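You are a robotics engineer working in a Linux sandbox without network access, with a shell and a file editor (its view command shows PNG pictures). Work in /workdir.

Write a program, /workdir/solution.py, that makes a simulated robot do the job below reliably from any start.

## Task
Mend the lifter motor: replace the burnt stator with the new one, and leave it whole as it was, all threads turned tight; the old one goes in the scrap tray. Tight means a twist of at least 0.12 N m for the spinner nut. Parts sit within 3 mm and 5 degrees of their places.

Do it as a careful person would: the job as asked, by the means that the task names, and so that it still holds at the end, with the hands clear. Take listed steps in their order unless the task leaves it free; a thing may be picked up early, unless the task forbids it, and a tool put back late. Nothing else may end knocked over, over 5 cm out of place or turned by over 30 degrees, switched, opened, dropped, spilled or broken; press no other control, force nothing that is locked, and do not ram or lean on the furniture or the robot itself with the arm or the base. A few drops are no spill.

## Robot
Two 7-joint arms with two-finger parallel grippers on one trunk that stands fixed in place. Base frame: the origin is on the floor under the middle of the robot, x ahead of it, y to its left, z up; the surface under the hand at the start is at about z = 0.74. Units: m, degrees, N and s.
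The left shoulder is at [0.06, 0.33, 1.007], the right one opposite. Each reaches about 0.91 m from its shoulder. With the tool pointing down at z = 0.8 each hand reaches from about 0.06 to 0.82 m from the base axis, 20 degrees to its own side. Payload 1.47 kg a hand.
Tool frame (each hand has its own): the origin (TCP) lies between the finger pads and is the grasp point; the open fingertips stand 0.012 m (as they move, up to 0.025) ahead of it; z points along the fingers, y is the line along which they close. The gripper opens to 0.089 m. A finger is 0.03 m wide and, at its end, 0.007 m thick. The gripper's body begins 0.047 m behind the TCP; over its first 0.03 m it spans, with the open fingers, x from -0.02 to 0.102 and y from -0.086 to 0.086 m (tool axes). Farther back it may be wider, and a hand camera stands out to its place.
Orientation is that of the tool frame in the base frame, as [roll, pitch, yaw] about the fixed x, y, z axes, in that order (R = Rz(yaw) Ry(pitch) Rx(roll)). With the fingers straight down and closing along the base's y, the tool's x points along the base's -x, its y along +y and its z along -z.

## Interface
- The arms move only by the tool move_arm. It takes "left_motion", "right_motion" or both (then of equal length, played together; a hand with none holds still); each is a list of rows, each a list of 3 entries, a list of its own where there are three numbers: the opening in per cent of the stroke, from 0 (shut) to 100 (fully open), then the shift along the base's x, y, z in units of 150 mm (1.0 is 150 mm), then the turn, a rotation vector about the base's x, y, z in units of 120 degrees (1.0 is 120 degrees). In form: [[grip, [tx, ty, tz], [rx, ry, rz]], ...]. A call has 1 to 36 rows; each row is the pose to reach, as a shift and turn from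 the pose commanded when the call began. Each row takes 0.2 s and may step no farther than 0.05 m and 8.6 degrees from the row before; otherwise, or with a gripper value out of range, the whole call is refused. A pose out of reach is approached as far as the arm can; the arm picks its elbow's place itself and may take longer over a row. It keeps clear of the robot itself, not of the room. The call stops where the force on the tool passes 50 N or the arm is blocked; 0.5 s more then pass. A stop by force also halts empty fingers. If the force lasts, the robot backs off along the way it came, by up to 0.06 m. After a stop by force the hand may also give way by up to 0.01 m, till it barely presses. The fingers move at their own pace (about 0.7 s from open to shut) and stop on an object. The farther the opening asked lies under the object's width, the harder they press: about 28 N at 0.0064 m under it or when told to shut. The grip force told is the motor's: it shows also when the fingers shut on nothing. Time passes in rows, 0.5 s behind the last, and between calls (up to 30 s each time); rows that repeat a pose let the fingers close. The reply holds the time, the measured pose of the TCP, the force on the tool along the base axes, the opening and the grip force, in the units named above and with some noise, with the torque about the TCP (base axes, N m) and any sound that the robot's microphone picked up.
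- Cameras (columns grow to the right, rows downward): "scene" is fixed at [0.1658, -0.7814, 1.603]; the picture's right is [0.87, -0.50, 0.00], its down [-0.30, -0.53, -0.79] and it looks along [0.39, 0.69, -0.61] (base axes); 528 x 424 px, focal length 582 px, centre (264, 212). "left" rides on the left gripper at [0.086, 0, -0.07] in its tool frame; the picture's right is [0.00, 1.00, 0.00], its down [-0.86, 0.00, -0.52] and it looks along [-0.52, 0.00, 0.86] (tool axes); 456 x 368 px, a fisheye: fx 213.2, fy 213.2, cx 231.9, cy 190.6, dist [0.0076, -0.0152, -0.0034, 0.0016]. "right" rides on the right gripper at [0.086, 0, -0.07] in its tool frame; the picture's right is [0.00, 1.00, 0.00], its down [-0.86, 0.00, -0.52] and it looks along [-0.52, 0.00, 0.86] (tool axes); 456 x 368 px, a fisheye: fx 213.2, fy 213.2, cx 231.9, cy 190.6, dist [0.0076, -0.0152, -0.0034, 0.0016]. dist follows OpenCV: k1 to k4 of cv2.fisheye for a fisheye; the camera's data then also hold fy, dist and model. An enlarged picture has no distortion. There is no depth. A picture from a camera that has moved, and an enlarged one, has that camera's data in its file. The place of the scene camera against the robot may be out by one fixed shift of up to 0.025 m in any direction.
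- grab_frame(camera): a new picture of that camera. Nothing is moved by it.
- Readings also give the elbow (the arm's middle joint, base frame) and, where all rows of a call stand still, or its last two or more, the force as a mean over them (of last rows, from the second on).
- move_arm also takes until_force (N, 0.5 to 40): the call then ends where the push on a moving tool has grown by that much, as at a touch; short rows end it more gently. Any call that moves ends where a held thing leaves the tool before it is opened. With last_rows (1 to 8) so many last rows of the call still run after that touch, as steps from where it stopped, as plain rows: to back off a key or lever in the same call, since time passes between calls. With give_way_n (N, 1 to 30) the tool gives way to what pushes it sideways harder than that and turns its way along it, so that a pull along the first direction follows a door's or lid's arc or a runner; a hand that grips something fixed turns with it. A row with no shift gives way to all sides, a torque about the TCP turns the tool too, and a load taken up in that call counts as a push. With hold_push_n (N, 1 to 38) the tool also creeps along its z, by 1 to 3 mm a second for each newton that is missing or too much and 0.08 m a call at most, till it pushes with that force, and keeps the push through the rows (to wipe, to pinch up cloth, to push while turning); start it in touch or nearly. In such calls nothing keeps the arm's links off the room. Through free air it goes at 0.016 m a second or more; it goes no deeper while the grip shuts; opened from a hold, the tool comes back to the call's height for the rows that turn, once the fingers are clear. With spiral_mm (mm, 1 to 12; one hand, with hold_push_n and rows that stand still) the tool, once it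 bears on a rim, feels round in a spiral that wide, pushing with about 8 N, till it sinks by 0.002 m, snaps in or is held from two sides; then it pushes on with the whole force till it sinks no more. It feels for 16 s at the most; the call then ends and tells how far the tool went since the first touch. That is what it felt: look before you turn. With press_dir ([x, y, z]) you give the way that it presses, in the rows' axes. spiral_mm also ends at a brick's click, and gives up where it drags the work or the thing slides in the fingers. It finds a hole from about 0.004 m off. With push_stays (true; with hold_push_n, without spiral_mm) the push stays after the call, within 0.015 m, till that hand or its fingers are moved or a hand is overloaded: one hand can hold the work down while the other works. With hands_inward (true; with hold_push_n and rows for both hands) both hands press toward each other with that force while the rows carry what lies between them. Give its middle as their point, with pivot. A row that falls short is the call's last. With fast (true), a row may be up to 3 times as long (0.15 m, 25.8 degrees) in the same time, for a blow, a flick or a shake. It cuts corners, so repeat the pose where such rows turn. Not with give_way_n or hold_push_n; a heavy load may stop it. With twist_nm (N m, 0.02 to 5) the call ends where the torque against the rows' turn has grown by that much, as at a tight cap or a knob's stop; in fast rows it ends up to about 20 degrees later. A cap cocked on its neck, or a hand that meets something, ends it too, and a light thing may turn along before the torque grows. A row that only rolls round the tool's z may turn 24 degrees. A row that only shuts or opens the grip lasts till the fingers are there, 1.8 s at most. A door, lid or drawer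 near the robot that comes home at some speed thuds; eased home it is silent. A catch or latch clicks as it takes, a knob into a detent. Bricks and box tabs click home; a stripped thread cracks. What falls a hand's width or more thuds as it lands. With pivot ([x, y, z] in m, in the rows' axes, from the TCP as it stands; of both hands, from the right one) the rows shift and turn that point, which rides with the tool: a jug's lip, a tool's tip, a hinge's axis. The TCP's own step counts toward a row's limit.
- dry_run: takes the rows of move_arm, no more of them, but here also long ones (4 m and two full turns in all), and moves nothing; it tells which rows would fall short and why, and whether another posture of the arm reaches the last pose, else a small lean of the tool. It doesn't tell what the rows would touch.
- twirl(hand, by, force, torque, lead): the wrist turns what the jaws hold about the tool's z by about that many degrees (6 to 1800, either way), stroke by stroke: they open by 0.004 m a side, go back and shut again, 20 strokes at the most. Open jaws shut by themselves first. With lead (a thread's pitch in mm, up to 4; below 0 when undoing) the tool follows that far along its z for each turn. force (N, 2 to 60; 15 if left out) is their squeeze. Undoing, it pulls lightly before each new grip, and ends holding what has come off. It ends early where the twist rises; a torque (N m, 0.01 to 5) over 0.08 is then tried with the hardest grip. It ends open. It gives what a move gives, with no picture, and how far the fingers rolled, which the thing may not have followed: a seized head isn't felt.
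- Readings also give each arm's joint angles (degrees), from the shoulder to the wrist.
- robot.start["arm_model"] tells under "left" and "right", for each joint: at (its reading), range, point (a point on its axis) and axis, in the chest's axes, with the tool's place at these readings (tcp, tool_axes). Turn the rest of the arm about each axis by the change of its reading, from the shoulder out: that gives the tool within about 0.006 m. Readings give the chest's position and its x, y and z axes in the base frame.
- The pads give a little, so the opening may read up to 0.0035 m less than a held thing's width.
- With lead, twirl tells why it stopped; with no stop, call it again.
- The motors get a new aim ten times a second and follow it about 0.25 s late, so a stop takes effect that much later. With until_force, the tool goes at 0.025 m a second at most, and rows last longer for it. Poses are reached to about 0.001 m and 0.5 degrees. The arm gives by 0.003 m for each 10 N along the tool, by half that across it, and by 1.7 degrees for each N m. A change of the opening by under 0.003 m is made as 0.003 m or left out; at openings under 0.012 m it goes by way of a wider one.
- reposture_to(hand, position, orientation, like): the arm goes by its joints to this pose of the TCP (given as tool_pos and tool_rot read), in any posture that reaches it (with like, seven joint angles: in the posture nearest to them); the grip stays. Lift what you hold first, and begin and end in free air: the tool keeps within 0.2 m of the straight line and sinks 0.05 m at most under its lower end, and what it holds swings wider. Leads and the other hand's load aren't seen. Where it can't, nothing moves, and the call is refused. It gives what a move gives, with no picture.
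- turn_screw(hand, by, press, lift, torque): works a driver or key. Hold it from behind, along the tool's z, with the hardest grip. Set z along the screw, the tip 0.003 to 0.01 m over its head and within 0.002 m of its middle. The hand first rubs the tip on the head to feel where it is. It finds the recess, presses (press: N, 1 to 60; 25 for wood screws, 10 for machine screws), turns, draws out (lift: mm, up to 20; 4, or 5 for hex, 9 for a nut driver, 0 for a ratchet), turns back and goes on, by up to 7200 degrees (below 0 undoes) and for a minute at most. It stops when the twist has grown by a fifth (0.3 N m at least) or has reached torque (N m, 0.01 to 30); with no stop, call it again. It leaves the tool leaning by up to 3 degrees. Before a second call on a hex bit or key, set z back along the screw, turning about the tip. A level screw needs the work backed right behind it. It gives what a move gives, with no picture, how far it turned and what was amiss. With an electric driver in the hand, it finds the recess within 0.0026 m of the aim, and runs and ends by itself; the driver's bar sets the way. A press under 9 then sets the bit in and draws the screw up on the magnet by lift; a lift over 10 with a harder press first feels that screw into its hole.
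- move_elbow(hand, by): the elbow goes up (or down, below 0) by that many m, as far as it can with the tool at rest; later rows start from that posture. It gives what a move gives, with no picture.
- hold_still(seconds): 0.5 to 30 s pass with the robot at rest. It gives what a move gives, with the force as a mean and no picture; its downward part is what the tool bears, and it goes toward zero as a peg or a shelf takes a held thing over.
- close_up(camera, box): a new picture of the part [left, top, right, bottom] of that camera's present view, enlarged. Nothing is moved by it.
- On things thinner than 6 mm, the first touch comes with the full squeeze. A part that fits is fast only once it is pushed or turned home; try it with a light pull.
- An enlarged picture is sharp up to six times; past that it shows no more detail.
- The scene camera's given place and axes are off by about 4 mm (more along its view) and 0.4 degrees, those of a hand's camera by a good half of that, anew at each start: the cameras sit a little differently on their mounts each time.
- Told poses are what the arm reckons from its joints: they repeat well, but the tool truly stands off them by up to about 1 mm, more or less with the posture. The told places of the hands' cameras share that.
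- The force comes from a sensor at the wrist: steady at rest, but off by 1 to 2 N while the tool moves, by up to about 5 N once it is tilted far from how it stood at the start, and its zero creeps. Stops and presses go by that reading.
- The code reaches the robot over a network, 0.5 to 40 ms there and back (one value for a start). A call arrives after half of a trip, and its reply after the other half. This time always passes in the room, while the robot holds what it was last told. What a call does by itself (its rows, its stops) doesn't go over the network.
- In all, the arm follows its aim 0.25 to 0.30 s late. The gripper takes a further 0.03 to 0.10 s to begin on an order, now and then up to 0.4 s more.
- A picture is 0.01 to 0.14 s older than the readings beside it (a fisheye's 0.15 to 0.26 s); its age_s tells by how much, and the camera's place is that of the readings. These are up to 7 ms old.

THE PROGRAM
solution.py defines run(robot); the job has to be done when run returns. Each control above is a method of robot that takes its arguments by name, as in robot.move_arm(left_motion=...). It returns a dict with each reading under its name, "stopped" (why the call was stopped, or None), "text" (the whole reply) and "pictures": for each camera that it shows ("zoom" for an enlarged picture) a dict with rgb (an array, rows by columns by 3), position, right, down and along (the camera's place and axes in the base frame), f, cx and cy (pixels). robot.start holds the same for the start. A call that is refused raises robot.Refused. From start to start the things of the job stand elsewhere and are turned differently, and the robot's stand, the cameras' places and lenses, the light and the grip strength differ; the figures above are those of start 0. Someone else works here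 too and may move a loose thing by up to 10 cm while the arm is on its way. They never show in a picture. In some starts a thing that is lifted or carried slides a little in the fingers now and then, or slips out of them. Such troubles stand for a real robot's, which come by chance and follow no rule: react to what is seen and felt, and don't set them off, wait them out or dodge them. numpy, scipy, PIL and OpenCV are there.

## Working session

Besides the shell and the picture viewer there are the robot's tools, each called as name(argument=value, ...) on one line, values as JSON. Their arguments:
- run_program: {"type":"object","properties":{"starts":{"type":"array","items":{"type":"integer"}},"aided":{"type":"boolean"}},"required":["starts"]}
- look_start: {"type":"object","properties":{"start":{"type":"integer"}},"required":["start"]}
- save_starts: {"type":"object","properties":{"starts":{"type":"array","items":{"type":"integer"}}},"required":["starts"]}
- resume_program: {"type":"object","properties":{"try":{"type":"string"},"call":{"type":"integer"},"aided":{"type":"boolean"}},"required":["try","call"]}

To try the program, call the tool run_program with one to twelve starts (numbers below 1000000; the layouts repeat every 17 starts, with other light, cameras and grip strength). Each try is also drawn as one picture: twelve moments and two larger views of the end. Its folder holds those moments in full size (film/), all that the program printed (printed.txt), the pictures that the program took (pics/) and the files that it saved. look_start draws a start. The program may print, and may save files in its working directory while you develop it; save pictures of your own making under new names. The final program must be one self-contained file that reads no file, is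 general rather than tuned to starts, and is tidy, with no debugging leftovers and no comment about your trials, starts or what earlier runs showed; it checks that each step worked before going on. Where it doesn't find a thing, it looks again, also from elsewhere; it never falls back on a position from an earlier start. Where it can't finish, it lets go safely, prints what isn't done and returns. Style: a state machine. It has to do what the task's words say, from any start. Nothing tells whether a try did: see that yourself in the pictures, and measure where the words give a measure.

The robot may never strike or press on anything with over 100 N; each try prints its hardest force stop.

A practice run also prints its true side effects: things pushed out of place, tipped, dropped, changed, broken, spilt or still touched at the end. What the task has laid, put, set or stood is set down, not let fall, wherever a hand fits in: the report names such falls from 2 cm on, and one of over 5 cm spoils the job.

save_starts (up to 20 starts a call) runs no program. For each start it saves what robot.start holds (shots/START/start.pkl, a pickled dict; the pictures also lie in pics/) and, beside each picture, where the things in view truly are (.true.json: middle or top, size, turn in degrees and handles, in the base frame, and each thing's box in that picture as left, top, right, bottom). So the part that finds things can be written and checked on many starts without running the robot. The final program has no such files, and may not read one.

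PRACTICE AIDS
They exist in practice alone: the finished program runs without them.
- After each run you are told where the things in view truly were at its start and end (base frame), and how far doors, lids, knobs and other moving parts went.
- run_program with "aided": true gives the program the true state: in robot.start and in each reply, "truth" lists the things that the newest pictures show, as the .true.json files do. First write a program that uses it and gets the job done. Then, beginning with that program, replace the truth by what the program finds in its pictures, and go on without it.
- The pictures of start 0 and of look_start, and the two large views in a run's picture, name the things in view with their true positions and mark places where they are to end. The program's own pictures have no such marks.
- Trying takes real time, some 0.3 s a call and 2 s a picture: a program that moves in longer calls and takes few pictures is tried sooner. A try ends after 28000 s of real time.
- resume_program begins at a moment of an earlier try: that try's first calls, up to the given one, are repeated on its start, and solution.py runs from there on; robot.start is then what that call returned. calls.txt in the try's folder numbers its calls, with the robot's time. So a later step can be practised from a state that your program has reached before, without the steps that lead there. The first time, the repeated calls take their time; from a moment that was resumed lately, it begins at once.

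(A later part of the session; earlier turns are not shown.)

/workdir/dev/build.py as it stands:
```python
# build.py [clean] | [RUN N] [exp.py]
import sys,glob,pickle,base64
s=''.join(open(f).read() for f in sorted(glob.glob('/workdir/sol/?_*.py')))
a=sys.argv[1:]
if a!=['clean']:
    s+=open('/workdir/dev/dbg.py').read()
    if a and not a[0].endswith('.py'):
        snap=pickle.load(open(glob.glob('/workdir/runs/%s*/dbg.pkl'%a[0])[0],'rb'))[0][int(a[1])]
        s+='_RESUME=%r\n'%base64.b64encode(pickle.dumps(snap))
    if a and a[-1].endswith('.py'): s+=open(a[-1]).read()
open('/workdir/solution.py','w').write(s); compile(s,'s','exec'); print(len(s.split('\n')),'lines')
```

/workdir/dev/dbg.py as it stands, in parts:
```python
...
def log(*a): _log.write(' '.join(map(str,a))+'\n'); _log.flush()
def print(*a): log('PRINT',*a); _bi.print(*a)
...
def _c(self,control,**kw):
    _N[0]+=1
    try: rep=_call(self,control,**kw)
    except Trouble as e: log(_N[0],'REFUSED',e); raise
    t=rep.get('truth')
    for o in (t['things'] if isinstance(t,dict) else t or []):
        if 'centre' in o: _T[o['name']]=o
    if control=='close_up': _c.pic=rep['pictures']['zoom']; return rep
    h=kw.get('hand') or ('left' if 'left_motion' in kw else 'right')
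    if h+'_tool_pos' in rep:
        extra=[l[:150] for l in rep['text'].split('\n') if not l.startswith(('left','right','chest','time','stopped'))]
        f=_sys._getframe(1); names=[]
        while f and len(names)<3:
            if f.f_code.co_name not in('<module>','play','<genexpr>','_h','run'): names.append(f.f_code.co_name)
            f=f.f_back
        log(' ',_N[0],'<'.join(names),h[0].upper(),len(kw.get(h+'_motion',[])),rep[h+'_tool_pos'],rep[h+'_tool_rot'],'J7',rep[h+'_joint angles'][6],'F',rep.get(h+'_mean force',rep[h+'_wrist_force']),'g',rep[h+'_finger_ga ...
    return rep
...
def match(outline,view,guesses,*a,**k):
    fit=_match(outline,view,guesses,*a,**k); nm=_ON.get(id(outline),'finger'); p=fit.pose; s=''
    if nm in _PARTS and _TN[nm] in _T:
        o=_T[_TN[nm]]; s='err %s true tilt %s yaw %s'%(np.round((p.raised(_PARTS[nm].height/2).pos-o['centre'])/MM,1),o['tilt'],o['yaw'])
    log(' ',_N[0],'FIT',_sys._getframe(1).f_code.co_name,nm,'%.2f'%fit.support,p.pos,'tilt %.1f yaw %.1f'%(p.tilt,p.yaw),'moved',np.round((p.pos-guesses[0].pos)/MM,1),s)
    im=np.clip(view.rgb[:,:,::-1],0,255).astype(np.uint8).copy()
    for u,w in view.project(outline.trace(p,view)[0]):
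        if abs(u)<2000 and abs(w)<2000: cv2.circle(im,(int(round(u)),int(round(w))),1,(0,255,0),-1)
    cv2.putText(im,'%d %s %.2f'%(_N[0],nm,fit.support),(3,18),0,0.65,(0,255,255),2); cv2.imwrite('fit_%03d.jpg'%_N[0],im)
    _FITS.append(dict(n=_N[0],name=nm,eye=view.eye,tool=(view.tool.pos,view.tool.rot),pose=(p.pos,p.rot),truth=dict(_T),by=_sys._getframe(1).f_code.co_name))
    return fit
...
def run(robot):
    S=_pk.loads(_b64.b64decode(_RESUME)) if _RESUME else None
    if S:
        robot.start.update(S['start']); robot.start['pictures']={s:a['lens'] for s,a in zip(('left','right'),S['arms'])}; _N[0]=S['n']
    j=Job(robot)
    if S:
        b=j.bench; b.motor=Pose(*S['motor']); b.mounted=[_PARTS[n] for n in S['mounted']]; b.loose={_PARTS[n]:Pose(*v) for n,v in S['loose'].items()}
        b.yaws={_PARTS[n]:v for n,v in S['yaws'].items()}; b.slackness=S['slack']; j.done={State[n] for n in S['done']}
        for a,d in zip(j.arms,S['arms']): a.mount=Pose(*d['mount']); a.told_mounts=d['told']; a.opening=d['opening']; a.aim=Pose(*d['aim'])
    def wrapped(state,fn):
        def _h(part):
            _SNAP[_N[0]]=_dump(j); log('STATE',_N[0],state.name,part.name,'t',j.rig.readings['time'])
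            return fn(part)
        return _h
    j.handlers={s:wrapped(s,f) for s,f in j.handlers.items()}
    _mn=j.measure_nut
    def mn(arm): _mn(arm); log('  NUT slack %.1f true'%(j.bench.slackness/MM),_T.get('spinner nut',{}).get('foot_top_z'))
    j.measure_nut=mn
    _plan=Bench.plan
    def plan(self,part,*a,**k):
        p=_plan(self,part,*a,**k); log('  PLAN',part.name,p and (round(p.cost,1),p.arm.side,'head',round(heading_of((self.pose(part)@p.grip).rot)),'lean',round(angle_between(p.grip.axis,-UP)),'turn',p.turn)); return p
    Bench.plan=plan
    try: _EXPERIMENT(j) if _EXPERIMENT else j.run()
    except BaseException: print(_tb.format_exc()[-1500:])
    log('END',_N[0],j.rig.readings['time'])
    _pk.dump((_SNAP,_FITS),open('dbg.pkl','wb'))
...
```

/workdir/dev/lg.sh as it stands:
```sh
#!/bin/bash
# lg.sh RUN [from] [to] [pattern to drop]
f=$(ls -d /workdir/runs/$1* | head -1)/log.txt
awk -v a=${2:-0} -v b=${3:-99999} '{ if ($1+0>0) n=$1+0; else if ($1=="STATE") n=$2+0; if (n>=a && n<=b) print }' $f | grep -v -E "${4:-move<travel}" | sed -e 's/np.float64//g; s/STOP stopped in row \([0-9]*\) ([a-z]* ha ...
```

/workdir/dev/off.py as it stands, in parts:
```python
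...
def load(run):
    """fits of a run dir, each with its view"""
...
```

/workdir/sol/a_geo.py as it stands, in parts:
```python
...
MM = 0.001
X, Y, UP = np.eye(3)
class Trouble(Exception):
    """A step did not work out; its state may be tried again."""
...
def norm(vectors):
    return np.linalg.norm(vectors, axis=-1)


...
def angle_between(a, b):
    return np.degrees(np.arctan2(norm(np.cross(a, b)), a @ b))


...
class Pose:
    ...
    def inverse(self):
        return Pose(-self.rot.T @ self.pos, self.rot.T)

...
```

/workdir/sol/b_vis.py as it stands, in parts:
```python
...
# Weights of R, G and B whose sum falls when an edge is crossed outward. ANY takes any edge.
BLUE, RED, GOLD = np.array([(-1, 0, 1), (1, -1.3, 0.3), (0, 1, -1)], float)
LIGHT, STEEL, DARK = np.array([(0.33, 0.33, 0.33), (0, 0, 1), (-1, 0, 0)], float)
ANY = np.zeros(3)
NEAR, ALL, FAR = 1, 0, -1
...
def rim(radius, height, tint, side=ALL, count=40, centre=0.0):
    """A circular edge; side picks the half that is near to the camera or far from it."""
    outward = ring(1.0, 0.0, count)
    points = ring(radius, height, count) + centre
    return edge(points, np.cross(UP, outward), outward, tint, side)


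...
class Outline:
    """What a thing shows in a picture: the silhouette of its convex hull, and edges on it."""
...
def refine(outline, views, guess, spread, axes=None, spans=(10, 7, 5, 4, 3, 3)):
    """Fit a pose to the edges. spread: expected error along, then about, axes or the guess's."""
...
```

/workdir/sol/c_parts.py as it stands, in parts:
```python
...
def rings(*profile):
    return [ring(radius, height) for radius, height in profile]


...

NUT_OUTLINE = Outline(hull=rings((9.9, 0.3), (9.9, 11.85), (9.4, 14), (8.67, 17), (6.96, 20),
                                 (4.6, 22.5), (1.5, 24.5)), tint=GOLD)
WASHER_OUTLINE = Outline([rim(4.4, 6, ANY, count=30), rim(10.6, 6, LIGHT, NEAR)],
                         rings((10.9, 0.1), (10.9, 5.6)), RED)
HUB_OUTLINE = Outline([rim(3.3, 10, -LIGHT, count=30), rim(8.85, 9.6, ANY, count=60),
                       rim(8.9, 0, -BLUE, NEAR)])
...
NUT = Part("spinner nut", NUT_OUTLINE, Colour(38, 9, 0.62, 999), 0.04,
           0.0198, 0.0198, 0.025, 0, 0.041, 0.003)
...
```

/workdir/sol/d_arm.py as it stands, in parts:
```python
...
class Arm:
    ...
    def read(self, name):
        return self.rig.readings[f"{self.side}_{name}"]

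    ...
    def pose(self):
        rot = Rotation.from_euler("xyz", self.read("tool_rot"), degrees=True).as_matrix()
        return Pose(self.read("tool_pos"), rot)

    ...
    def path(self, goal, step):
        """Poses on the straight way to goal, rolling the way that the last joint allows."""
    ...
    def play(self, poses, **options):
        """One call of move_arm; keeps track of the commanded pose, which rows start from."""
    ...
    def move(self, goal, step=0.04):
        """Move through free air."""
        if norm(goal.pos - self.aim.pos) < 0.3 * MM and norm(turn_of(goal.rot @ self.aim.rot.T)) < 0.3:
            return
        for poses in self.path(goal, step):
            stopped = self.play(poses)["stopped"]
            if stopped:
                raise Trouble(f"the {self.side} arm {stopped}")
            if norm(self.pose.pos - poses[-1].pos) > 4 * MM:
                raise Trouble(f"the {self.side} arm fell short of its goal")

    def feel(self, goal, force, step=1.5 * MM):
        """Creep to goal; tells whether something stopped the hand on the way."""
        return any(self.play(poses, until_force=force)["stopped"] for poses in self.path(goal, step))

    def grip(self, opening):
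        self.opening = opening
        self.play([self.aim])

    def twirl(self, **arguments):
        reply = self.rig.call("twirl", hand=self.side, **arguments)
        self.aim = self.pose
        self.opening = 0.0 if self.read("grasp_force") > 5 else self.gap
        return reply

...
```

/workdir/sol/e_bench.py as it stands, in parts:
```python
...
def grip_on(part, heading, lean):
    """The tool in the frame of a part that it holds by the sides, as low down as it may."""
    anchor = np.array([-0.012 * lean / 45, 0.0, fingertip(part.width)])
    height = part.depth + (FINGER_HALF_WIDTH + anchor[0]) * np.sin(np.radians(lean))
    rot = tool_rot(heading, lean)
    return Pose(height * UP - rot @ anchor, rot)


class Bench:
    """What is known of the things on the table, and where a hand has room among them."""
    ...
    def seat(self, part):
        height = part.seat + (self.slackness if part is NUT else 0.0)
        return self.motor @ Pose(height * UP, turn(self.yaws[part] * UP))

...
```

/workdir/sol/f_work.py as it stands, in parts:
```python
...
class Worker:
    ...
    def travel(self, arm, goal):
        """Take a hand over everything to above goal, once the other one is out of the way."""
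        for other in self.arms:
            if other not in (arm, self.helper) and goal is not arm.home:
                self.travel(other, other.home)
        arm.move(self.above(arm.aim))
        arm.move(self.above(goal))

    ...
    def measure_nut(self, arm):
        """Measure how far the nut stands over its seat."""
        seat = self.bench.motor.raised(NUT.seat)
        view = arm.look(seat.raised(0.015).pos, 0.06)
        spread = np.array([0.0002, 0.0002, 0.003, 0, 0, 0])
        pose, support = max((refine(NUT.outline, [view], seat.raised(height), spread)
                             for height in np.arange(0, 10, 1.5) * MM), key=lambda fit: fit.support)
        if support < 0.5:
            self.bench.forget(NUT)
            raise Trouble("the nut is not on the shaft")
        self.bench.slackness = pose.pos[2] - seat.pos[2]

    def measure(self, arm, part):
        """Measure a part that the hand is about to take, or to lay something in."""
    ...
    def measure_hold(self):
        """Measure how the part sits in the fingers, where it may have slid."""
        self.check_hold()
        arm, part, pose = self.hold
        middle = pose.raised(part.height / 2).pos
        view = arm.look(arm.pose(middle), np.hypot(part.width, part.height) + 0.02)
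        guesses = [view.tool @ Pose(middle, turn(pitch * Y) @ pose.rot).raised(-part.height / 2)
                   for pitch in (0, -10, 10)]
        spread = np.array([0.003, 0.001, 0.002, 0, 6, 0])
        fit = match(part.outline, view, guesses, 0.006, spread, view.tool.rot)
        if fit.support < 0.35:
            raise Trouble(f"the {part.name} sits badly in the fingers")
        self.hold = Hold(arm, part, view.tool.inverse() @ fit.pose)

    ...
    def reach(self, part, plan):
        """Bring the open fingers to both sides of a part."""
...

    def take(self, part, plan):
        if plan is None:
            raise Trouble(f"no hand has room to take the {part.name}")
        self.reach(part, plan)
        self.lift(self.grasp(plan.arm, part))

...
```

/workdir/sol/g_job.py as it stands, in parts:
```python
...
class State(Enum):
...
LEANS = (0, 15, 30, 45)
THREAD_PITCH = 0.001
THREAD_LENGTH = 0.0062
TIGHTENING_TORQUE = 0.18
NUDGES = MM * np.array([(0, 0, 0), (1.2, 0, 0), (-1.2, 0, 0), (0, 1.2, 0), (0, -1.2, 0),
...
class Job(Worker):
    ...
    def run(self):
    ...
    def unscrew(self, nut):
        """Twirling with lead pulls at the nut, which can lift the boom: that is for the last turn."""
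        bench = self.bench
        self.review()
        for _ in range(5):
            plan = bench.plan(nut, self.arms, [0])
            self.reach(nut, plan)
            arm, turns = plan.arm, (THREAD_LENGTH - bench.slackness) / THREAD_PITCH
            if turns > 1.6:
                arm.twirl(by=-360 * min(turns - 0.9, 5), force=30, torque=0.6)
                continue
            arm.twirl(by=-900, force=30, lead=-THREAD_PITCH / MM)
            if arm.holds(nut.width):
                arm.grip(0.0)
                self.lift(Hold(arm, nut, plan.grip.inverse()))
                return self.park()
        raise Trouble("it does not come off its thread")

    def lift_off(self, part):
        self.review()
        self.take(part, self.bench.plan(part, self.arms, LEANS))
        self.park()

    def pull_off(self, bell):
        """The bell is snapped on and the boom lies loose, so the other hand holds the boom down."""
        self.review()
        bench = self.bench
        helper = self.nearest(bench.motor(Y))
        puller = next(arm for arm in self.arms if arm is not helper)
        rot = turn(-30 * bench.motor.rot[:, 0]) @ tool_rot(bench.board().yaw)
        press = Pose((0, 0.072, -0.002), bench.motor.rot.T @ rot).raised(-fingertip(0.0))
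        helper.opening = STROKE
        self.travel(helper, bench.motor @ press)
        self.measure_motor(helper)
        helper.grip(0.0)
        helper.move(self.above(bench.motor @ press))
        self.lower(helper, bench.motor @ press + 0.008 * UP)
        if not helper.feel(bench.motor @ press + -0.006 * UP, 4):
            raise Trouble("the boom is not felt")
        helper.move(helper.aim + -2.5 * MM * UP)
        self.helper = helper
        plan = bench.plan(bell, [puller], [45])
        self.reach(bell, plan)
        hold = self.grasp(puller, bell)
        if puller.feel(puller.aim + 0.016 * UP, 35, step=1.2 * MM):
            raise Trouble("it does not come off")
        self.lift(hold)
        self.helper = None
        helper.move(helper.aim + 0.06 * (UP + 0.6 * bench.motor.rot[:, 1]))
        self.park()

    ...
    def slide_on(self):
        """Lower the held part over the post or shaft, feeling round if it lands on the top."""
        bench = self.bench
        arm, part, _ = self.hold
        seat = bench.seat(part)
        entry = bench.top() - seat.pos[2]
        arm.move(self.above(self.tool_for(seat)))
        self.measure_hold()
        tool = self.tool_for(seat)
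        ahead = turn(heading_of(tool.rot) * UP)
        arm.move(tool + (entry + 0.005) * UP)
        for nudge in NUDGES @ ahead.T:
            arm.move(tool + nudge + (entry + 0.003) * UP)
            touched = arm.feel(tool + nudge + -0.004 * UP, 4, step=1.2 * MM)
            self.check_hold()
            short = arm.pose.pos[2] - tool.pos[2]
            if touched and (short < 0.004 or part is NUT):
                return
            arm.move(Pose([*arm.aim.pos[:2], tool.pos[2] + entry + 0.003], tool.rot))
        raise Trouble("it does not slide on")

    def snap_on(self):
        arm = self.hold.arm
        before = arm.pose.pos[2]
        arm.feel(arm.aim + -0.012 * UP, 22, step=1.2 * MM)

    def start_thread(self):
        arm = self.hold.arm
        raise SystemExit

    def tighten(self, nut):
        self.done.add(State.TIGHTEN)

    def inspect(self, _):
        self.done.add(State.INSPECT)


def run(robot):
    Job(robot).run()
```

```bash
cd /workdir; cat > dev/t4.py <<'EOF'
exec(open('/workdir/dev/off.py').read())
F=[f for f in load('017') if f['name']=='spinner nut']
for R0,R,h in ((10,10,11.6),(10,10,11.8),(10,10.1,11.8),(10,10.15,12),(9.95,10.05,11.7)):
  hull=rings((R0, 0.3), (R0, 11.85), (9.4, 14), (8.67, 17), (6.96, 20),(4.6, 22.5), (1.5, 24.5))
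  o=Outline([rim(R,h,ANY,NEAR,60)],hull); out=[]
  for f in F:
    v=f['view']; t=v.tool
    if f['by']=='measure_hold':
        g=t@grip_on(NUT,0,0).inverse()
        fit=match(o,v,[g],0.006,np.array([0.003,0.001,0.002,0,6,0]),t.rot)
        firm=refine(o,[v],g,np.array([0.002,0.0003,0,0,0,0]),t.rot)
        rel=t.inverse()@fit.pose; r0=t.inverse()@g
        out.append('%.2f/%.2f z%.1f t%.1f'%(fit.support,firm.support,(rel.pos-r0.pos)[2]/MM,angle_between(rel.axis,-UP)))
    else:
        fit=match(o,v,[f['P']],0.006,np.array([0.003,0.003,0.004,6,6,0])); out.append('[%.2f %.1f t%.1f]'%(fit.support,fit.pose.pos[2]/MM-754,fit.pose.tilt))
  print(R0,R,h,' '.join(out))
EOF
python dev/t4.py; grep -h -i -B1 -A1 "heard: snap" runs/0*/printed.txt | cut -c1-900 | head -8; grep -n -i "hold_push\|twirl" dev/e[3-8].py | cut -c1-220 | head -20
```

```text
10 10 11.6 0.71/0.71 z0.5 t1.2 0.74/0.66 z0.6 t0.6 [0.93 0.9 t0.6] [0.90 0.4 t0.8] 0.67/0.68 z-0.6 t0.3 0.65/0.65 z-0.6 t0.2 [0.94 0.5 t0.6] [0.92 -0.0 t0.8] 0.72/0.70 z-0.7 t1.1 0.66/0.70 z-0.4 t0.1
10 10 11.8 0.71/0.64 z0.4 t1.8 0.75/0.61 z0.6 t1.3 [0.93 1.0 t0.8] [0.89 0.6 t1.3] 0.67/0.62 z-0.9 t0.7 0.72/0.63 z-0.9 t1.2 [0.93 0.9 t1.0] [0.89 0.1 t1.2] 0.72/0.71 z-0.9 t2.2 0.70/0.68 z-0.8 t1.1
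10 10.1 11.8 0.67/0.68 z0.5 t0.9 0.76/0.65 z0.7 t1.1 [0.90 0.0 t0.5] [0.88 0.2 t0.1] 0.68/0.62 z-0.6 t0.0 0.71/0.65 z-0.8 t1.0 [0.96 -0.4 t0.6] [0.89 -0.1 t0.7] 0.70/0.72 z-0.9 t2.0 0.72/0.69 z-0.6 t0.6
10 10.15 12 0.68/0.62 z0.5 t1.4 0.76/0.60 z0.6 t1.4 [0.91 -0.2 t0.8] [0.87 0.2 t0.4] 0.69/0.60 z-0.9 t0.8 0.72/0.66 z-1.0 t1.5 [0.93 0.2 t0.3] [0.86 -0.0 t0.9] 0.67/0.67 z-0.8 t1.8 0.72/0.70 z-0.8 t1.2
9.95 10.05 11.7 0.63/0.63 z0.3 t0.5 0.77/0.70 z0.7 t0.6 [0.93 0.8 t0.2] [0.90 0.5 t0.5] 0.70/0.60 z-0.6 t0.5 0.71/0.63 z-0.6 t0.0 [0.96 0.6 t0.3] [0.90 0.1 t0.6] 0.76/0.72 z-0.8 t1.4 0.72/0.68 z-0.4 t0.0
in t 413.8 [0.6397, 0.1297, 0.8121] [-179.9, 0.1, 89.9] F [-1.5, -0.5, 0.1] T [0.04, 0.0, 0.0] gap 0.042 gf 27.9 stop stopped in row 19 (left hand): the force on the tool changed by as much as was asked; the commanded pose now lies on the row's line, as far along as the tool got
time: 422.9 | left_tool_pos: [0.636, 0.1287, 0.8042] | left_tool_rot: [178.2, -0.1, 90.2] | left_wrist_force: [-1.1, -0.1, 1.2] | left_mean force: [-2.31, 0.16, 9.07] | left_wrist_torque: [-0.09, 0.0, 0.0] | left_finger_gap: 0.042 | left_grasp_force: 27.8 | left_joint angles: [67.7, 65.3, -71.4, 89.5, 64.3, 71.6, 76.2] | left joints allow a turn about the tool's z of: [310.0, -100.0] | the left tool went since the first touch: [-0.0043, -0.0008, -0.0074] | heard: snap | stops so far: 2, the hardest at 50 N | stopped in row 6 (left hand): it sank and bears again, or is held from two sides; the commanded pose is now the measured one
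     new stator [0.637, 0.129, 0.785] 149.0 1
dev/e3.py:7:        rep=r.call('twirl',hand=h,by=-360,force=30,lead=-1.0); print(short(rep))
dev/e5.py:8:    rep=r.go('left',hold=6,hold_push_n=25,push_stays=True); print(short(rep))
dev/e6.py:15:        rep=r.go(h,hold=5,hold_push_n=F,spiral_mm=3); print(short(rep))
```

```bash
cd /workdir; python - <<'EOF'
import re
def sub(f,a,b):
    s=open(f).read(); assert s.count(a)==1,(f,a,s.count(a)); open(f,'w').write(s.replace(a,b))
sub('sol/c_parts.py','''NUT_OUTLINE = Outline(hull=rings((9.9, 0.3), (9.9, 11.85), (9.4, 14), (8.67, 17), (6.96, 20),
                                 (4.6, 22.5), (1.5, 24.5)), tint=GOLD)''','''NUT_OUTLINE = Outline([rim(10.05, 11.65, ANY, NEAR, count=60)],
                      rings((9.95, 0.3), (9.95, 11.85), (9.4, 14), (8.67, 17), (6.96, 20),
                            (4.6, 22.5), (1.5, 24.5)))''')
sub('sol/c_parts.py','rim(8.85, 9.6, ANY, count=60)','rim(8.92, 9.6, ANY, count=60)')
sub('sol/b_vis.py','''BLUE, RED, GOLD = np.array([(-1, 0, 1), (1, -1.3, 0.3), (0, 1, -1)], float)''','''BLUE, RED = np.array([(-1, 0, 1), (1, -1.3, 0.3)], float)''')
sub('sol/b_vis.py','''               key=lambda fit: fit.support)



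''','''               key=lambda fit: fit.support)


''')
sub('sol/f_work.py','''        spread = np.array([0.003, 0.001, 0.002, 0, 6, 0])
        fit = match(part.outline, view, guesses, 0.006, spread, view.tool.rot)
        if fit.support < 0.35:''','''        firm, slid = np.array([(0.002, 0.0003, 0, 0, 0, 0), (0.003, 0.001, 0.002, 0, 6, 0)])
        fit = refine(part.outline, [view], guesses[0], firm, view.tool.rot)
        other = match(part.outline, view, guesses, 0.006, slid, view.tool.rot)
        if other.support > fit.support + 0.1:
            fit = other
        if fit.support < 0.35:''')
sub('sol/d_arm.py','''    def grip(self, opening):''','''    def press(self, force):
        """Push along the fingers for a moment; tells what was heard."""
        reply = self.play([self.aim] * 4, hold_push_n=force)
        self.aim = self.pose
        return reply.get("heard", "")

    def grip(self, opening):''')
sub('sol/g_job.py','''        arm.move(tool + (entry + 0.005) * UP)
''','')
sub('sol/g_job.py','''touched = arm.feel(tool + nudge + -0.004 * UP, 4, step=1.2 * MM)''','''touched = arm.feel(tool + nudge + -0.006 * UP, 8, step=1.2 * MM)''')
sub('sol/g_job.py','''        before = arm.pose.pos[2]
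        arm.feel(arm.aim + -0.012 * UP, 22, step=1.2 * MM)
''','''        if not any("snap" in arm.press(force) for force in (24, 34)):
            raise Trouble("it does not snap home")
''')
sub('sol/g_job.py','''        raise SystemExit
''','''        print(arm.twirl(by=720, force=30, lead=THREAD_PITCH / MM)["text"])
        raise SystemExit
''')
sub('dev/dbg.py','''_FITS.append(dict(n=_N[0],''','''_FITS.append(dict(pic=dict(_c.pic,rgb=cv2.imencode('.png',np.asarray(_c.pic['rgb']))[1]),guess=(guesses[0].pos,guesses[0].rot),n=_N[0],''')
sub('dev/dbg.py','''    _plan=Bench.plan''','''    _mh=j.measure_hold
    def mh():
        a=j.hold.pose; _mh(); b=j.hold.pose; log('  HOLD',j.hold.part.name,'shift',np.round((b.pos-a.pos)/MM,1),'turn %.1f'%angle_between(a.axis,b.axis))
    j.measure_hold=mh
    _plan=Bench.plan''')
sub('dev/dbg.py','''    if control=='close_up':''','''    if 'hold_push_n' in kw: log([k for k in rep if not k.startswith(('left_','right_'))])
    if control=='close_up':''')
EOF
python dev/build.py 017 147
```

```text
1379 lines
```

resume_program(try="017_start6", call=147, aided=true)

```text
start 6: the program ran to its end; ended at 576 s after 80 calls; force stops 0; side effects: none; picture: runs/018_start6/film.png
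truly, at the start (base frame, m): new stator middle [0.723, 0.141, 0.761], turned 149.0 degrees; lifter propeller middle [0.64, 0.13, 0.808], turned -90.0 degrees; propeller washer middle [0.64, 0.13, 0.816], turned -90.0 degrees; motor bell middle [0.64, 0.13, 0.804], turned -90.0 degrees; spinner nut middle [0.64, 0.13, 0.832], turned -90.0 degrees; burnt stator middle [0.64, 0.13, 0.785], turned -90.0 degrees; scrap tray top [0.67, -0.109, 0.753], turned 133.0 degrees; motor boom middle [0.64, 0.195, 0.774], turned -90.0 degrees; motor repair board middle [0.64, 0.13, 0.755], turned -90.0 degrees; scrap tray middle [0.67, -0.111, 0.761], turned 133.0 degrees
truly, at the end (base frame, m): new stator middle [0.64, 0.13, 0.785], turned 120.0 degrees; lifter propeller middle [0.64, 0.13, 0.808], turned -89.0 degrees; propeller washer middle [0.64, 0.13, 0.816], turned -83.0 degrees; motor bell middle [0.64, 0.13, 0.804], turned -90.0 degrees; spinner nut middle [0.64, 0.13, 0.836], turned -65.0 degrees; burnt stator middle [0.671, -0.112, 0.76], turned -78.0 degrees; scrap tray top [0.67, -0.11, 0.753], turned 133.0 degrees; motor repair board middle [0.64, 0.13, 0.755], turned -90.0 degrees; motor boom middle [0.64, 0.196, 0.774], turned -90.0 degrees; orange crew t-shirt middle [0.398, -0.45, 0.77], its own corners (two of the hem, then the upper outer ends) [[0.321, -0.429, 0.742], [0.387, -0.479, 0.745], [0.386, -0.536, 0.741], [0.343, -0.361, 0.741]], the middle of its top edge [0.497, -0.475, 0.749], 18% lying open; scrap tray middle [0.67, -0.112, 0.761], turned 133.0 degrees; motor repair leaflet middle [0.912, 0.122, 0.873], turned -89.0 degrees
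Setback while trying to fit the bell: the left arm fell short of its goal.
time: 575.6
left_tool_pos: [0.64, 0.1303, 0.8524]
left_tool_rot: [-179.7, 0.0, 164.5]
left_wrist_force: [-0.6, -0.3, 0.0]
left_mean force: [-0.48, -0.38, 0.02]
left_wrist_torque: [0.04, -0.08, 0.0]
left_finger_gap: 0.03
left_grasp_force: 0.0
left_joint angles: [150.7, -70.1, -97.3, 84.0, -69.1, 85.1, -143.0]
left_elbow: [0.328, 0.42, 1.1001]
right_tool_pos: [0.4801, -0.3599, 1.0001]
right_tool_rot: [180.0, -15.0, -0.3]
right_wrist_force: [1.0, -1.1, -0.5]
right_mean force: [0.93, -1.1, -0.48]
right_wrist_torque: [0.18, 0.09, 0.04]
right_finger_gap: 0.0476
right_grasp_force: 0.0
right_joint angles: [-20.6, -22.1, 14.6, 137.2, 9.3, 49.6, -11.1]
right_elbow: [0.0049, -0.2949, 1.298]
chest position: [-0.0, -0.0002, 1.0068]
chest axes: [[1.0, 0.0, 0.0], [0.0, 1.0, 0.0], [0.0, 0.0, 1.0]]
fingers rolled: 720.0
strokes: 5
Traceback (most recent call last):
  File "solution.py", line 1373, in run
    try: _EXPERIMENT(j) if _EXPERIMENT else j.run()
                                            ~~~~~^^
  File "solution.py", line 1124, in run
    self.handlers[state](part)
    ~~~~~~~~~~~~~~~~~~~~^^^^^^
  File "solution.py", line 1359, in _h
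    return fn(part)
  File "solution.py", line 1255, in fit
    self.start_thread()
    ~~~~~~~~~~~~~~~~~^^
  File "solution.py", line 1288, in start_thread
    raise SystemExit
SystemExit
```

```bash
cd /workdir; dev/lg.sh 018 160 260 'move<travel|<reach|grasp|lift<'
```

```text
 160 FIT measure_motor new stator 0.90 [0.6408 0.1299 0.778 ] tilt 0.1 yaw 150.3 moved [ 0.3 -0. 0.1] err [-0.2 -0.1 -0. ] tt 0 yaw 120.0
 161 move<slide_on<fit L 5 [0.6405, 0.1296, 0.8383] [-179.9, 0.0, -14.5] J7 34.3 F [-0.22, -0.21, -0.31] g 0.0412 
 162 FIT measure_hold bell 0.71 [0.6408 0.1295 0.8098] tilt 0.3 yaw 0.5 moved [-0.1 0. 0. ] err [-0.1 -0.5 -0.2] tt 0 yaw -90.0
 HOLD bell shift [-0. -0. 0.] turn 0.0
 163 move<slide_on<fit L 4 [0.6396, 0.1301, 0.8269] [-179.9, 0.0, -14.5] J7 34.7 F [-0.37, -0.13, -0.43] g 0.0412 
 164 feel<slide_on<fit L 23 [0.6402, 0.1298, 0.8101] [-179.9, 0.0, -14.5] J7 35.2 F [-0.6, 0.1, 0.9] g 0.0412 {'uf': 8} TOUCH19
['stopped', 'text', 'time', "left joints allow a turn about the tool's z of", 'chest position', 'chest axes', 'heard', 'truth', 'pictures']
 165 press<snap_on<fit L 7 [0.6407, 0.1291, 0.8079] [-179.8, -0.3, -14.4] J7 35.5 F [-8.26, 4.91, 18.77] g 0.0412 {'hold_push_n': 24} ['heard: snap']
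 166 grip<release<fit L 4 [0.6406, 0.1295, 0.8082] [-179.9, -0.4, -14.4] J7 35.5 F [-0.42, -0.07, 0.3] g 0.0552 
 167 move<fit<_run_code L 5 [0.64, 0.1305, 0.8559] [-179.9, -0.4, -14.4] J7 34.2 F [-0.6, -0.02, 0.34] g 0.0552 
PRINT Setback while trying to fit the bell: the left arm fell short of its goal.
 168 move<recover<_run_code L 4 [0.6407, 0.1301, 0.8698] [-179.9, -0.4, -14.4] J7 33.7 F [-0.44, -0.04, 0.16] g 0.0552 
STATE 168 FIT propeller t 443.3
 PLAN propeller ((20.1), 'left', 'head', 270, 'lean', 0, 'turn', (0.0))
 172 FIT sight propeller 0.90 [0.6811 0.0699 0.7545] tilt 0.2 yaw 89.9 moved [ 0.3 -0.3 0.3] err [ 0.1 -1.1 0.5] tt 0 yaw -89.0
 176 FIT sight propeller 0.92 [0.6811 0.0697 0.7548] tilt 0.3 yaw 89.8 moved [ 0. -0.2 0.3] err [ 0.1 -1.4 0.8] tt 0 yaw -89.0
 182 FIT measure_hold propeller 0.78 [0.6813 0.0696 0.8427] tilt 0.6 yaw 89.5 moved [-0. 0.2 -0.7] err [ 0.3 -0.5 -0.3] tt 0 yaw -89.0
 HOLD propeller shift [0.6 0. 0. ] turn 0.0
 184 FIT measure_motor bell 0.91 [0.6407 0.1295 0.7807] tilt 0.3 yaw -0.0 moved [-0.1 -0.4 -0.3] err [ 0.6 -0.6 -0.3] tt 0 yaw -90.0
 185 move<slide_on<fit L 5 [0.6402, 0.1303, 0.8695] [-179.9, 0.3, -91.0] J7 -40.6 F [-0.08, -0.01, 0.01] g 0.0179 
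 186 FIT measure_hold propeller 0.75 [0.6405 0.1311 0.8416] tilt 1.1 yaw 89.0 moved [-0.2 1.2 -0.9] err [ 0.5 0. -0.4] tt 0 yaw -89.0
 HOLD propeller shift [-0.1 0.2 0. ] turn 0.0
 187 move<slide_on<fit L 4 [0.6408, 0.13, 0.8568] [180.0, 0.3, -90.9] J7 -40.3 F [-0.25, -0.05, -0.09] g 0.0179 
 188 feel<slide_on<fit L 31 [0.6412, 0.1295, 0.8306] [180.0, 0.3, -90.9] J7 -39.6 F [-0.7, -0.4, 0.8] g 0.0179 {'uf': 8} TOUCH27
 189 grip<release<fit L 4 [0.6412, 0.1297, 0.8304] [180.0, 0.3, -90.9] J7 -39.6 F [-0.41, -0.15, 0.3] g 0.0308 
 190 move<fit<_run_code L 4 [0.641, 0.13, 0.8697] [180.0, 0.3, -90.9] J7 -40.7 F [-0.54, 0.08, 0.39] g 0.0308 
STATE 190 FIT washer t 477.5
 PLAN washer ((10.3), 'left', 'head', 0, 'lean', 0, 'turn', (0.0))
 194 FIT sight washer 0.94 [0.5797 0.0003 0.7536] tilt 0.3 yaw -15.0 moved [ 0.2 -0.2 0.5] err [-0.3 0.3 -0.4] tt 0 yaw -95.0
 196 FIT sight washer 0.86 [ 0.58 -0.0002 0.7541] tilt 0.7 yaw -15.0 moved [ 0.3 -0.4 0.5] err [-0. -0.2 0.1] tt 0 yaw -95.0
 201 FIT measure_hold washer 0.60 [ 0.5782 -0.0002 0.8435] tilt 1.3 yaw -15.3 moved [-1.7 0.1 -0.7] err [-1.7 -0.2 -1.5] tt 2 yaw -96.0
 HOLD washer shift [-0.9 -0. 0. ] turn 0.0
 203 FIT measure_motor bell 0.60 [0.6404 0.1295 0.781 ] tilt 0.2 yaw 0.0 moved [-0.3 -0.1 0.3] err [-0.6 -0.5 -0. ] tt 0 yaw -90.0
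 204 move<slide_on<fit L 5 [0.641, 0.1294, 0.8701] [-179.9, 0.1, 14.7] J7 58.9 F [-0.17, -0.07, 0.15] g 0.0221 
 205 FIT measure_hold washer 0.58 [0.6389 0.1289 0.8434] tilt 1.3 yaw -0.3 moved [-0.8 -0.2 -0.6] err [-2. -1. -1.6] tt 3 yaw -81.0
 HOLD washer shift [-0.1 0.1 -0. ] turn 0.0
 206 move<slide_on<fit L 4 [0.6418, 0.1301, 0.8562] [-179.9, 0.1, 14.7] J7 59.3 F [-0.24, -0.05, -0.07] g 0.0221 
 207 feel<slide_on<fit L 23 [0.6416, 0.1295, 0.8382] [-179.9, 0.1, 14.7] J7 60.1 F [-3.01, 1.57, 7.99] g 0.0221 {'uf': 8} TOUCH22
 208 grip<release<fit L 4 [0.6416, 0.1295, 0.8382] [-179.9, 0.1, 14.7] J7 60.1 F [-0.36, 0.04, 0.33] g 0.0347 
 209 move<fit<_run_code L 4 [0.6415, 0.1293, 0.8698] [-179.9, 0.1, 14.7] J7 59.1 F [-0.42, -0.02, 0.37] g 0.0347 
STATE 209 FIT spinner nut t 510.4
 PLAN spinner nut ((2.8), 'left', 'head', -30, 'lean', 0, 'turn', (120.0))
 213 FIT sight spinner nut 0.95 [0.5609 0.0594 0.7547] tilt 0.1 yaw 105.0 moved [ 0.7 -0.5 0.1] err [-0.1 -0.6 1.2] tt 0 yaw -81.0
 216 FIT sight spinner nut 0.91 [0.5609 0.0592 0.7545] tilt 0.5 yaw 105.0 moved [-0. -0.2 -0.2] err [-0. -0.8 1. ] tt 0 yaw -81.0
 220 FIT measure_hold spinner nut 0.72 [0.5607 0.0595 0.842 ] tilt 1.0 yaw 104.9 moved [-0.5 0.3 -0.1] err [ 0.9 -0.6 0.5] tt 0 yaw -81.0
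 HOLD spinner nut shift [-0.4 -0. 0. ] turn 0.0
 222 FIT measure_motor bell 0.55 [0.6402 0.1296 0.7807] tilt 0.3 yaw 0.1 moved [-0.2 0.1 -0.3] err [-0.7 -0.4 -0.3] tt 0 yaw -90.0
 223 move<slide_on<fit L 5 [0.6404, 0.1293, 0.8696] [-180.0, 0.0, -15.4] J7 29.3 F [-0.22, -0.16, -0.12] g 0.0196 
 224 FIT measure_hold spinner nut 0.71 [0.6394 0.1293 0.8412] tilt 0.5 yaw 119.6 moved [-0.3 0.2 -0.5] err [ 0.3 -0.7 -0.3] tt 0 yaw -66.0
 HOLD spinner nut shift [ 0. -0.1 0. ] turn 0.0
 225 move<slide_on<fit L 4 [0.6404, 0.1295, 0.858] [-180.0, 0.0, -15.4] J7 29.7 F [-0.37, -0.15, -0.12] g 0.0196 
 226 feel<slide_on<fit L 13 [0.6412, 0.1294, 0.8537] [-180.0, 0.0, -15.4] J7 29.8 F [-0.5, 0.2, 1.0] g 0.0196 {'uf': 8} TOUCH10
 227 twirl<start_thread<fit L 0 [0.64, 0.1303, 0.8524] [-179.7, 0.0, 164.5] J7 -143.0 F [-0.48, -0.38, 0.02] g 0.03 {'by': 720, 'force': 30, 'lead': 1.0} ['fingers rolled: 720.0', 'strokes: 5']
PRINT time: 575.6
left_tool_pos: [0.64, 0.1303, 0.8524]
left_tool_rot: [-179.7, 0.0, 164.5]
left_wrist_force: [-0.6, -0.3, 0.0]
left_mean force: [-0.48, -0.38, 0.02]
left_wrist_torque: [0.04, -0.08, 0.0]
left_finger_gap: 0.03
left_joint angles: [150.7, -70.1, -97.3, 84.0, -69.1, 85.1, -143.0]
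left_elbow: [0.328, 0.42, 1.1001]
right_tool_pos: [0.4801, -0.3599, 1.0001]
right_tool_rot: [180.0, -15.0, -0.3]
right_wrist_force: [1.0, -1.1, -0.5]
right_mean force: [0.93, -1.1, -0.48]
right_wrist_torque: [0.18, 0.09, 0.04]
right_finger_gap: 0.0476
right_joint angles: [-20.6, -22.1, 14.6, 137.2, 9.3, 49.6, -11.1]
right_elbow: [0.0049, -0.2949, 1.298]
chest position: [-0.0, -0.0002, 1.0068]
chest axes: [[1.0, 0.0, 0.0], [0.0, 1.0, 0.0], [0.0, 0.0, 1.0]]
fingers rolled: 720.0
strokes: 5
PRINT Traceback (most recent call last):
 File "solution.py", line 1373, in run
 try: _EXPERIMENT(j) if _EXPERIMENT else j.run()
 ~~~~~^^
 File "solution.py", line 1124, in run
 self.handlers[state](part)
 ~~~~~~~~~~~~~~~~~~~~^^^^^^
 File "solution.py", line 1359, in _h
 return fn(part)
 File "solution.py", line 1255, in fit
 self.start_thread()
 ~~~~~~~~~~~~~~~~~^^
 File "solution.py", line 1288, in start_thread
 raise SystemExit
SystemExit

END 227 575.6
```

```bash
cd /workdir; cat > dev/ed.py <<'EOF'
def sub(f,a,b):
    f=[g for g in __import__('glob').glob('/workdir/sol/%s_*.py'%f)][0] if len(f)==1 else f
    s=open(f).read(); assert s.count(a)==1,(f,a,s.count(a)); open(f,'w').write(s.replace(a,b))
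EOF
python - <<'EOF'
exec(open('dev/ed.py').read())
sub('d','''        reply = self.play([self.aim] * 4, hold_push_n=force)
        self.aim = self.pose
        return reply.get("heard", "")
''','''        heard = self.play([self.aim] * 4, hold_push_n=force).get("heard", "")
        self.play([self.aim] * 4, hold_push_n=1)
        self.aim = self.pose
        return heard
''')
sub('g','''        print(arm.twirl(by=720, force=30, lead=THREAD_PITCH / MM)["text"])
        raise SystemExit
''','''        arm.twirl(by=720, force=30, lead=THREAD_PITCH / MM)
''')
sub('g','''    def tighten(self, nut):
''','''    def tighten(self, nut):
        bench = self.bench
        for _ in range(3):
            plan = bench.plan(nut, self.arms, [0])
            self.reach(nut, plan)
            reply = plan.arm.twirl(by=1800, force=30, lead=THREAD_PITCH / MM, torque=TIGHTENING_TORQUE)
            print({k: v for k, v in reply.items() if not k.startswith(("left_", "right_", "text", "truth"))})
''')
EOF
python dev/build.py 018 209
```

```text
1385 lines
```

resume_program(try="018_start6", call=209, aided=true)

```text
start 6: the program ran to its end; ended at 723 s after 44 calls; force stops 0; side effects: none; picture: runs/019_start6/film.png
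truly, at the start (base frame, m): new stator middle [0.723, 0.141, 0.761], turned 149.0 degrees; lifter propeller middle [0.64, 0.13, 0.808], turned -90.0 degrees; propeller washer middle [0.64, 0.13, 0.816], turned -90.0 degrees; motor bell middle [0.64, 0.13, 0.804], turned -90.0 degrees; spinner nut middle [0.64, 0.13, 0.832], turned -90.0 degrees; burnt stator middle [0.64, 0.13, 0.785], turned -90.0 degrees; scrap tray top [0.67, -0.109, 0.753], turned 133.0 degrees; motor boom middle [0.64, 0.195, 0.774], turned -90.0 degrees; motor repair board middle [0.64, 0.13, 0.755], turned -90.0 degrees; scrap tray middle [0.67, -0.111, 0.761], turned 133.0 degrees
truly, at the end (base frame, m): new stator middle [0.64, 0.13, 0.785], turned 119.0 degrees; lifter propeller middle [0.64, 0.13, 0.808], turned -89.0 degrees; propeller washer middle [0.64, 0.13, 0.816], turned -82.0 degrees; motor bell middle [0.64, 0.13, 0.804], turned -90.0 degrees; spinner nut middle [0.64, 0.13, 0.832], turned -67.0 degrees; burnt stator middle [0.671, -0.112, 0.76], turned -78.0 degrees; scrap tray top [0.67, -0.111, 0.753], turned 133.0 degrees; orange crew t-shirt middle [0.398, -0.45, 0.77], its own corners (two of the hem, then the upper outer ends) [[0.321, -0.429, 0.742], [0.387, -0.479, 0.745], [0.386, -0.536, 0.741], [0.343, -0.361, 0.741]], the middle of its top edge [0.497, -0.475, 0.749], 18% lying open; motor boom middle [0.64, 0.196, 0.774], turned -90.0 degrees; motor repair board middle [0.64, 0.13, 0.755], turned -90.0 degrees; scrap tray middle [0.67, -0.112, 0.761], turned 133.0 degrees
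{'stopped': None, 'time': 654.9, 'chest position': [0.0001, -0.0001, 1.0071], 'chest axes': [[1.0, 0.0, 0.0], [0.0, 1.0, 0.0], [0.0, 0.0, 1.0]], 'fingers rolled': 1090.0, 'strokes': 7, 'pictures': {}}
{'stopped': 'the twist at the wrist rose to the torque asked for', 'time': 696.8, 'chest position': [0.0001, -0.0001, 1.0071], 'chest axes': [[1.0, 0.0, 0.0], [0.0, 1.0, 0.0], [0.0, 0.0, 1.0]], 'fingers rolled': 319.0, 'strokes': 4, 'pictures': {}}
{'stopped': 'the twist at the wrist rose to the torque asked for', 'time': 719.1, 'chest position': [0.0001, -0.0001, 1.0071], 'chest axes': [[1.0, 0.0, 0.0], [0.0, 1.0, 0.0], [0.0, 0.0, 1.0]], 'fingers rolled': 1.0, 'strokes': 2, 'pictures': {}}
The motor is mended, and the burnt stator lies in the scrap tray.
```

```bash
cd /workdir; dev/lg.sh 019 225 260 'move<travel|PRINT'; grep -h "twirl" runs/017*/log.txt | cut -c1-400
```

```text
 225 FIT measure_hold spinner nut 0.70 [0.6396 0.1295 0.8414] tilt 0.1 yaw 119.7 moved [-0.3 0. -0.2] err [-0.4 -0.5 -0.1] tt 0 yaw -66.0
 HOLD spinner nut shift [-0. 0.1 0. ] turn 0.0
 226 move<slide_on<fit L 4 [0.6399, 0.1297, 0.8577] [179.9, 0.0, -15.3] J7 29.7 F [-0.28, -0.27, -0.22] g 0.0196 
 227 feel<slide_on<fit L 12 [0.6407, 0.1294, 0.8536] [179.9, 0.0, -15.3] J7 29.9 F [-0.1, 0.0, 0.6] g 0.0196 {'uf': 8} TOUCH10
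 228 twirl<start_thread<fit L 0 [0.6394, 0.1304, 0.8526] [-179.6, 0.0, 164.5] J7 -142.9 F [-0.37, -0.51, -0.06] g 0.0297 {'by': 720, 'force': 30, 'lead': 1.0} ['fingers rolled: 720.0', 'strokes: 5']
 229 grip<release<fit L 4 [0.6394, 0.1304, 0.8526] [-179.6, 0.0, 164.5] J7 -142.9 F [-0.44, -0.27, 0.01] g 0.0328 
 230 move<fit<_run_code L 5 [0.6394, 0.1306, 0.8925] [-179.6, 0.0, 164.6] J7 -144.0 F [-0.52, -0.27, 0.18] g 0.0328 
STATE 230 TIGHTEN spinner nut t 580.2
 PLAN spinner nut ((0.4), 'left', 'head', -15, 'lean', 0, 'turn', (0.0))
 233 FIT measure_motor bell 0.44 [0.6397 0.1299 0.7807] tilt 0.1 yaw -0.2 moved [-0.3 0.3 -0. ] err [-0.3 -0.1 -0.3] tt 0 yaw -90.0
 NUT slack 4.2 true [0.823, 0.848]
 235 move<reach<tighten L 4 [0.6398, 0.1293, 0.8932] [180.0, 0.0, -15.4] J7 29.8 F [-0.37, -0.28, 0.1] g 0.0328 
 236 feel<reach<tighten L 20 [0.64, 0.1304, 0.8508] [180.0, 0.0, -15.4] J7 31.2 F [-0.4, -0.14, -0.06] g 0.0328 {'uf': 4} 
 237 twirl<tighten<_run_code L 0 [0.6407, 0.1297, 0.8477] [179.8, 0.0, 154.5] J7 -152.6 F [-0.61, -0.31, 0.05] g 0.0297 {'by': 1800, 'force': 30, 'lead': 1.0, 'torque': 0.18} ['fingers rolled: 1090.0', 'strokes
 PLAN spinner nut ((20.4), 'left', 'head', -15, 'lean', 0, 'turn', (0.0))
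 241 FIT measure_motor bell 0.40 [0.6402 0.1301 0.7806] tilt 0.2 yaw -0.1 moved [ 0.6 0.2 -0.2] err [-0.7 0.1 -0.4] tt 0 yaw -90.0
 NUT slack 1.4 true [0.82, 0.845]
 243 move<reach<tighten L 4 [0.6394, 0.13, 0.891] [179.7, 0.0, -15.2] J7 29.9 F [-0.42, -0.17, 0.1] g 0.0328 
 244 feel<reach<tighten L 21 [0.6401, 0.1296, 0.8483] [179.7, 0.0, -15.2] J7 31.4 F [-0.51, -0.26, 0.29] g 0.0328 {'uf': 4} 
 245 twirl<tighten<_run_code L 0 [0.6399, 0.1295, 0.8472] [-179.8, -0.2, -141.4] J7 -89.9 F [-0.45, -0.2, -0.02] g 0.0308 {'by': 1800, 'force': 30, 'lead': 1.0, 'torque': 0.18} STOP the twist at the wrist rose 
 PLAN spinner nut ((20.4), 'left', 'head', -15, 'lean', 0, 'turn', (0.0))
 248 FIT measure_motor bell 0.43 [0.6402 0.1301 0.7803] tilt 0.3 yaw 0.2 moved [-0. -0. -0.3] err [-0.9 -0. -0.7] tt 0 yaw -90.0
 NUT slack 0.9 true [0.819, 0.844]
 250 feel<reach<tighten L 20 [0.6409, 0.13, 0.8476] [-179.9, 0.1, -15.1] J7 31.8 F [-0.4, -0.3, 0.17] g 0.0336 {'uf': 4} 
 251 twirl<tighten<_run_code L 0 [0.6406, 0.1299, 0.8476] [-179.9, 0.1, -25.0] J7 22.5 F [-0.52, -0.22, 0.13] g 0.0308 {'by': 1800, 'force': 30, 'lead': 1.0, 'torque': 0.18} STOP the twist at the wrist rose to 
STATE 251 INSPECT spinner nut t 719.1
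END 253 723.2
  28 twirl<unscrew<_run_code L 0 [0.6404, 0.1286, 0.8485] [-179.6, -0.2, 115.2] J7 158.7 F [-0.03, 0.04, 0.17] g 0.0297 {'by': np.float64(-1744.463170324978), 'force': 30, 'torque': 0.6}  ['fingers rolled: -1030.0', 'strokes: 7']
  35 twirl<unscrew<_run_code L 0 [0.6406, 0.1282, 0.8527] [180.0, 0.9, -58.3] J7 -7.1 F [0.03, -0.17, 0.03] g 0.0308 {'by': np.float64(-676.548841911321), 'force': 30, 'torque': 0.6}  ['fingers rolled: -676.0', 'strokes: 6']
  41 twirl<unscrew<_run_code L 0 [0.6399, 0.1301, 0.8588] [180.0, 0.0, 115.0] J7 158.8 F [0.1, 0.0, -0.3] g 0.0196 {'by': -900, 'force': 30, 'lead': -1.0} STOP it has come off its thread and is still held ['fingers rolled: -490.0', 'strokes: 4']
```

```bash
cd /workdir; python - <<'EOF'
exec(open('dev/ed.py').read())
s=open('sol/g_job.py').read()
i=s.index('    def tighten(self, nut):'); j=s.index('def run(robot):')
s=s[:i]+'''    def tighten(self, nut):
        for _ in range(5):
            plan = self.choose(nut, self.arms, [0])
            self.reach(nut, plan)
            reply = plan.arm.twirl(by=1080, force=30, lead=THREAD_PITCH / MM, torque=TIGHTENING_TORQUE)
            if "torque asked for" in (reply["stopped"] or ""):
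                return self.done.add(State.TIGHTEN)
        raise Trouble("the twist does not rise")

    def inspect(self, nut):
        """The nut is tight; see that it is also down on the washer, and the tray still filled."""
        plan = self.choose(nut, self.arms, [0])
        self.travel(plan.arm, self.bench.seat(nut) @ plan.grip + 0.035 * UP)
        self.measure(plan.arm, nut)
        if self.bench.slackness > 2 * MM:
            self.done.remove(State.TIGHTEN)
            self.unscrew(nut)
            raise Trouble("the nut stuck fast above its seat")
        self.done.add(State.INSPECT)


'''+s[j:]
open('sol/g_job.py','w').write(s)
sub('g','TIGHTENING_TORQUE = 0.18','TIGHTENING_TORQUE = 0.2')
sub('g','THREAD_LENGTH = 0.0062','THREAD_LENGTH = 0.006')
sub('g','''            plan = bench.plan(nut, self.arms, [0])
            self.reach(nut, plan)
            arm, turns''','''            plan = self.choose(nut, self.arms, [0])
            self.reach(nut, plan)
            arm, turns''')
sub('g','''arm.twirl(by=-360 * min(turns - 0.9, 5), force=30, torque=0.6)''','''arm.twirl(by=-360 * min(turns - 0.7, 3), force=30, torque=0.6)''')
sub('g','''self.take(part, self.bench.plan(part, self.arms, LEANS))''','''self.take(part, self.choose(part, self.arms, LEANS))''')
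sub('g','''plan = bench.plan(bell, [puller], [45])''','''plan = self.choose(bell, [puller], [45])''')
sub('f','''    def take(self, part, plan):
        if plan is None:
            raise Trouble(f"no hand has room to take the {part.name}")
''','''    def choose(self, part, arms, leans):
        plan = self.bench.plan(part, arms, leans)
        if plan is None:
            raise Trouble(f"no hand has room to take the {part.name}")
        return plan

    def take(self, part, plan):
''')
sub('d','''        for poses in self.path(goal, step):
            stopped = self.play(poses)["stopped"]
            if stopped:
                raise Trouble(f"the {self.side} arm {stopped}")
            if norm(self.pose.pos - poses[-1].pos) > 4 * MM:
                raise Trouble(f"the {self.side} arm fell short of its goal")
''','''        for _ in range(2):
            for poses in self.path(goal, step):
                stopped = self.play(poses)["stopped"]
                if stopped:
                    raise Trouble(f"the {self.side} arm {stopped}")
                if norm(self.pose.pos - poses[-1].pos) > 4 * MM:
                    break
            else:
                return
        raise Trouble(f"the {self.side} arm fell short of its goal")
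''')
sub('dev/dbg.py','''    if 'hold_push_n' in kw: log([k for k in rep if not k.startswith(('left_','right_'))])
''','')
EOF
python dev/build.py
```

```text
1399 lines
```

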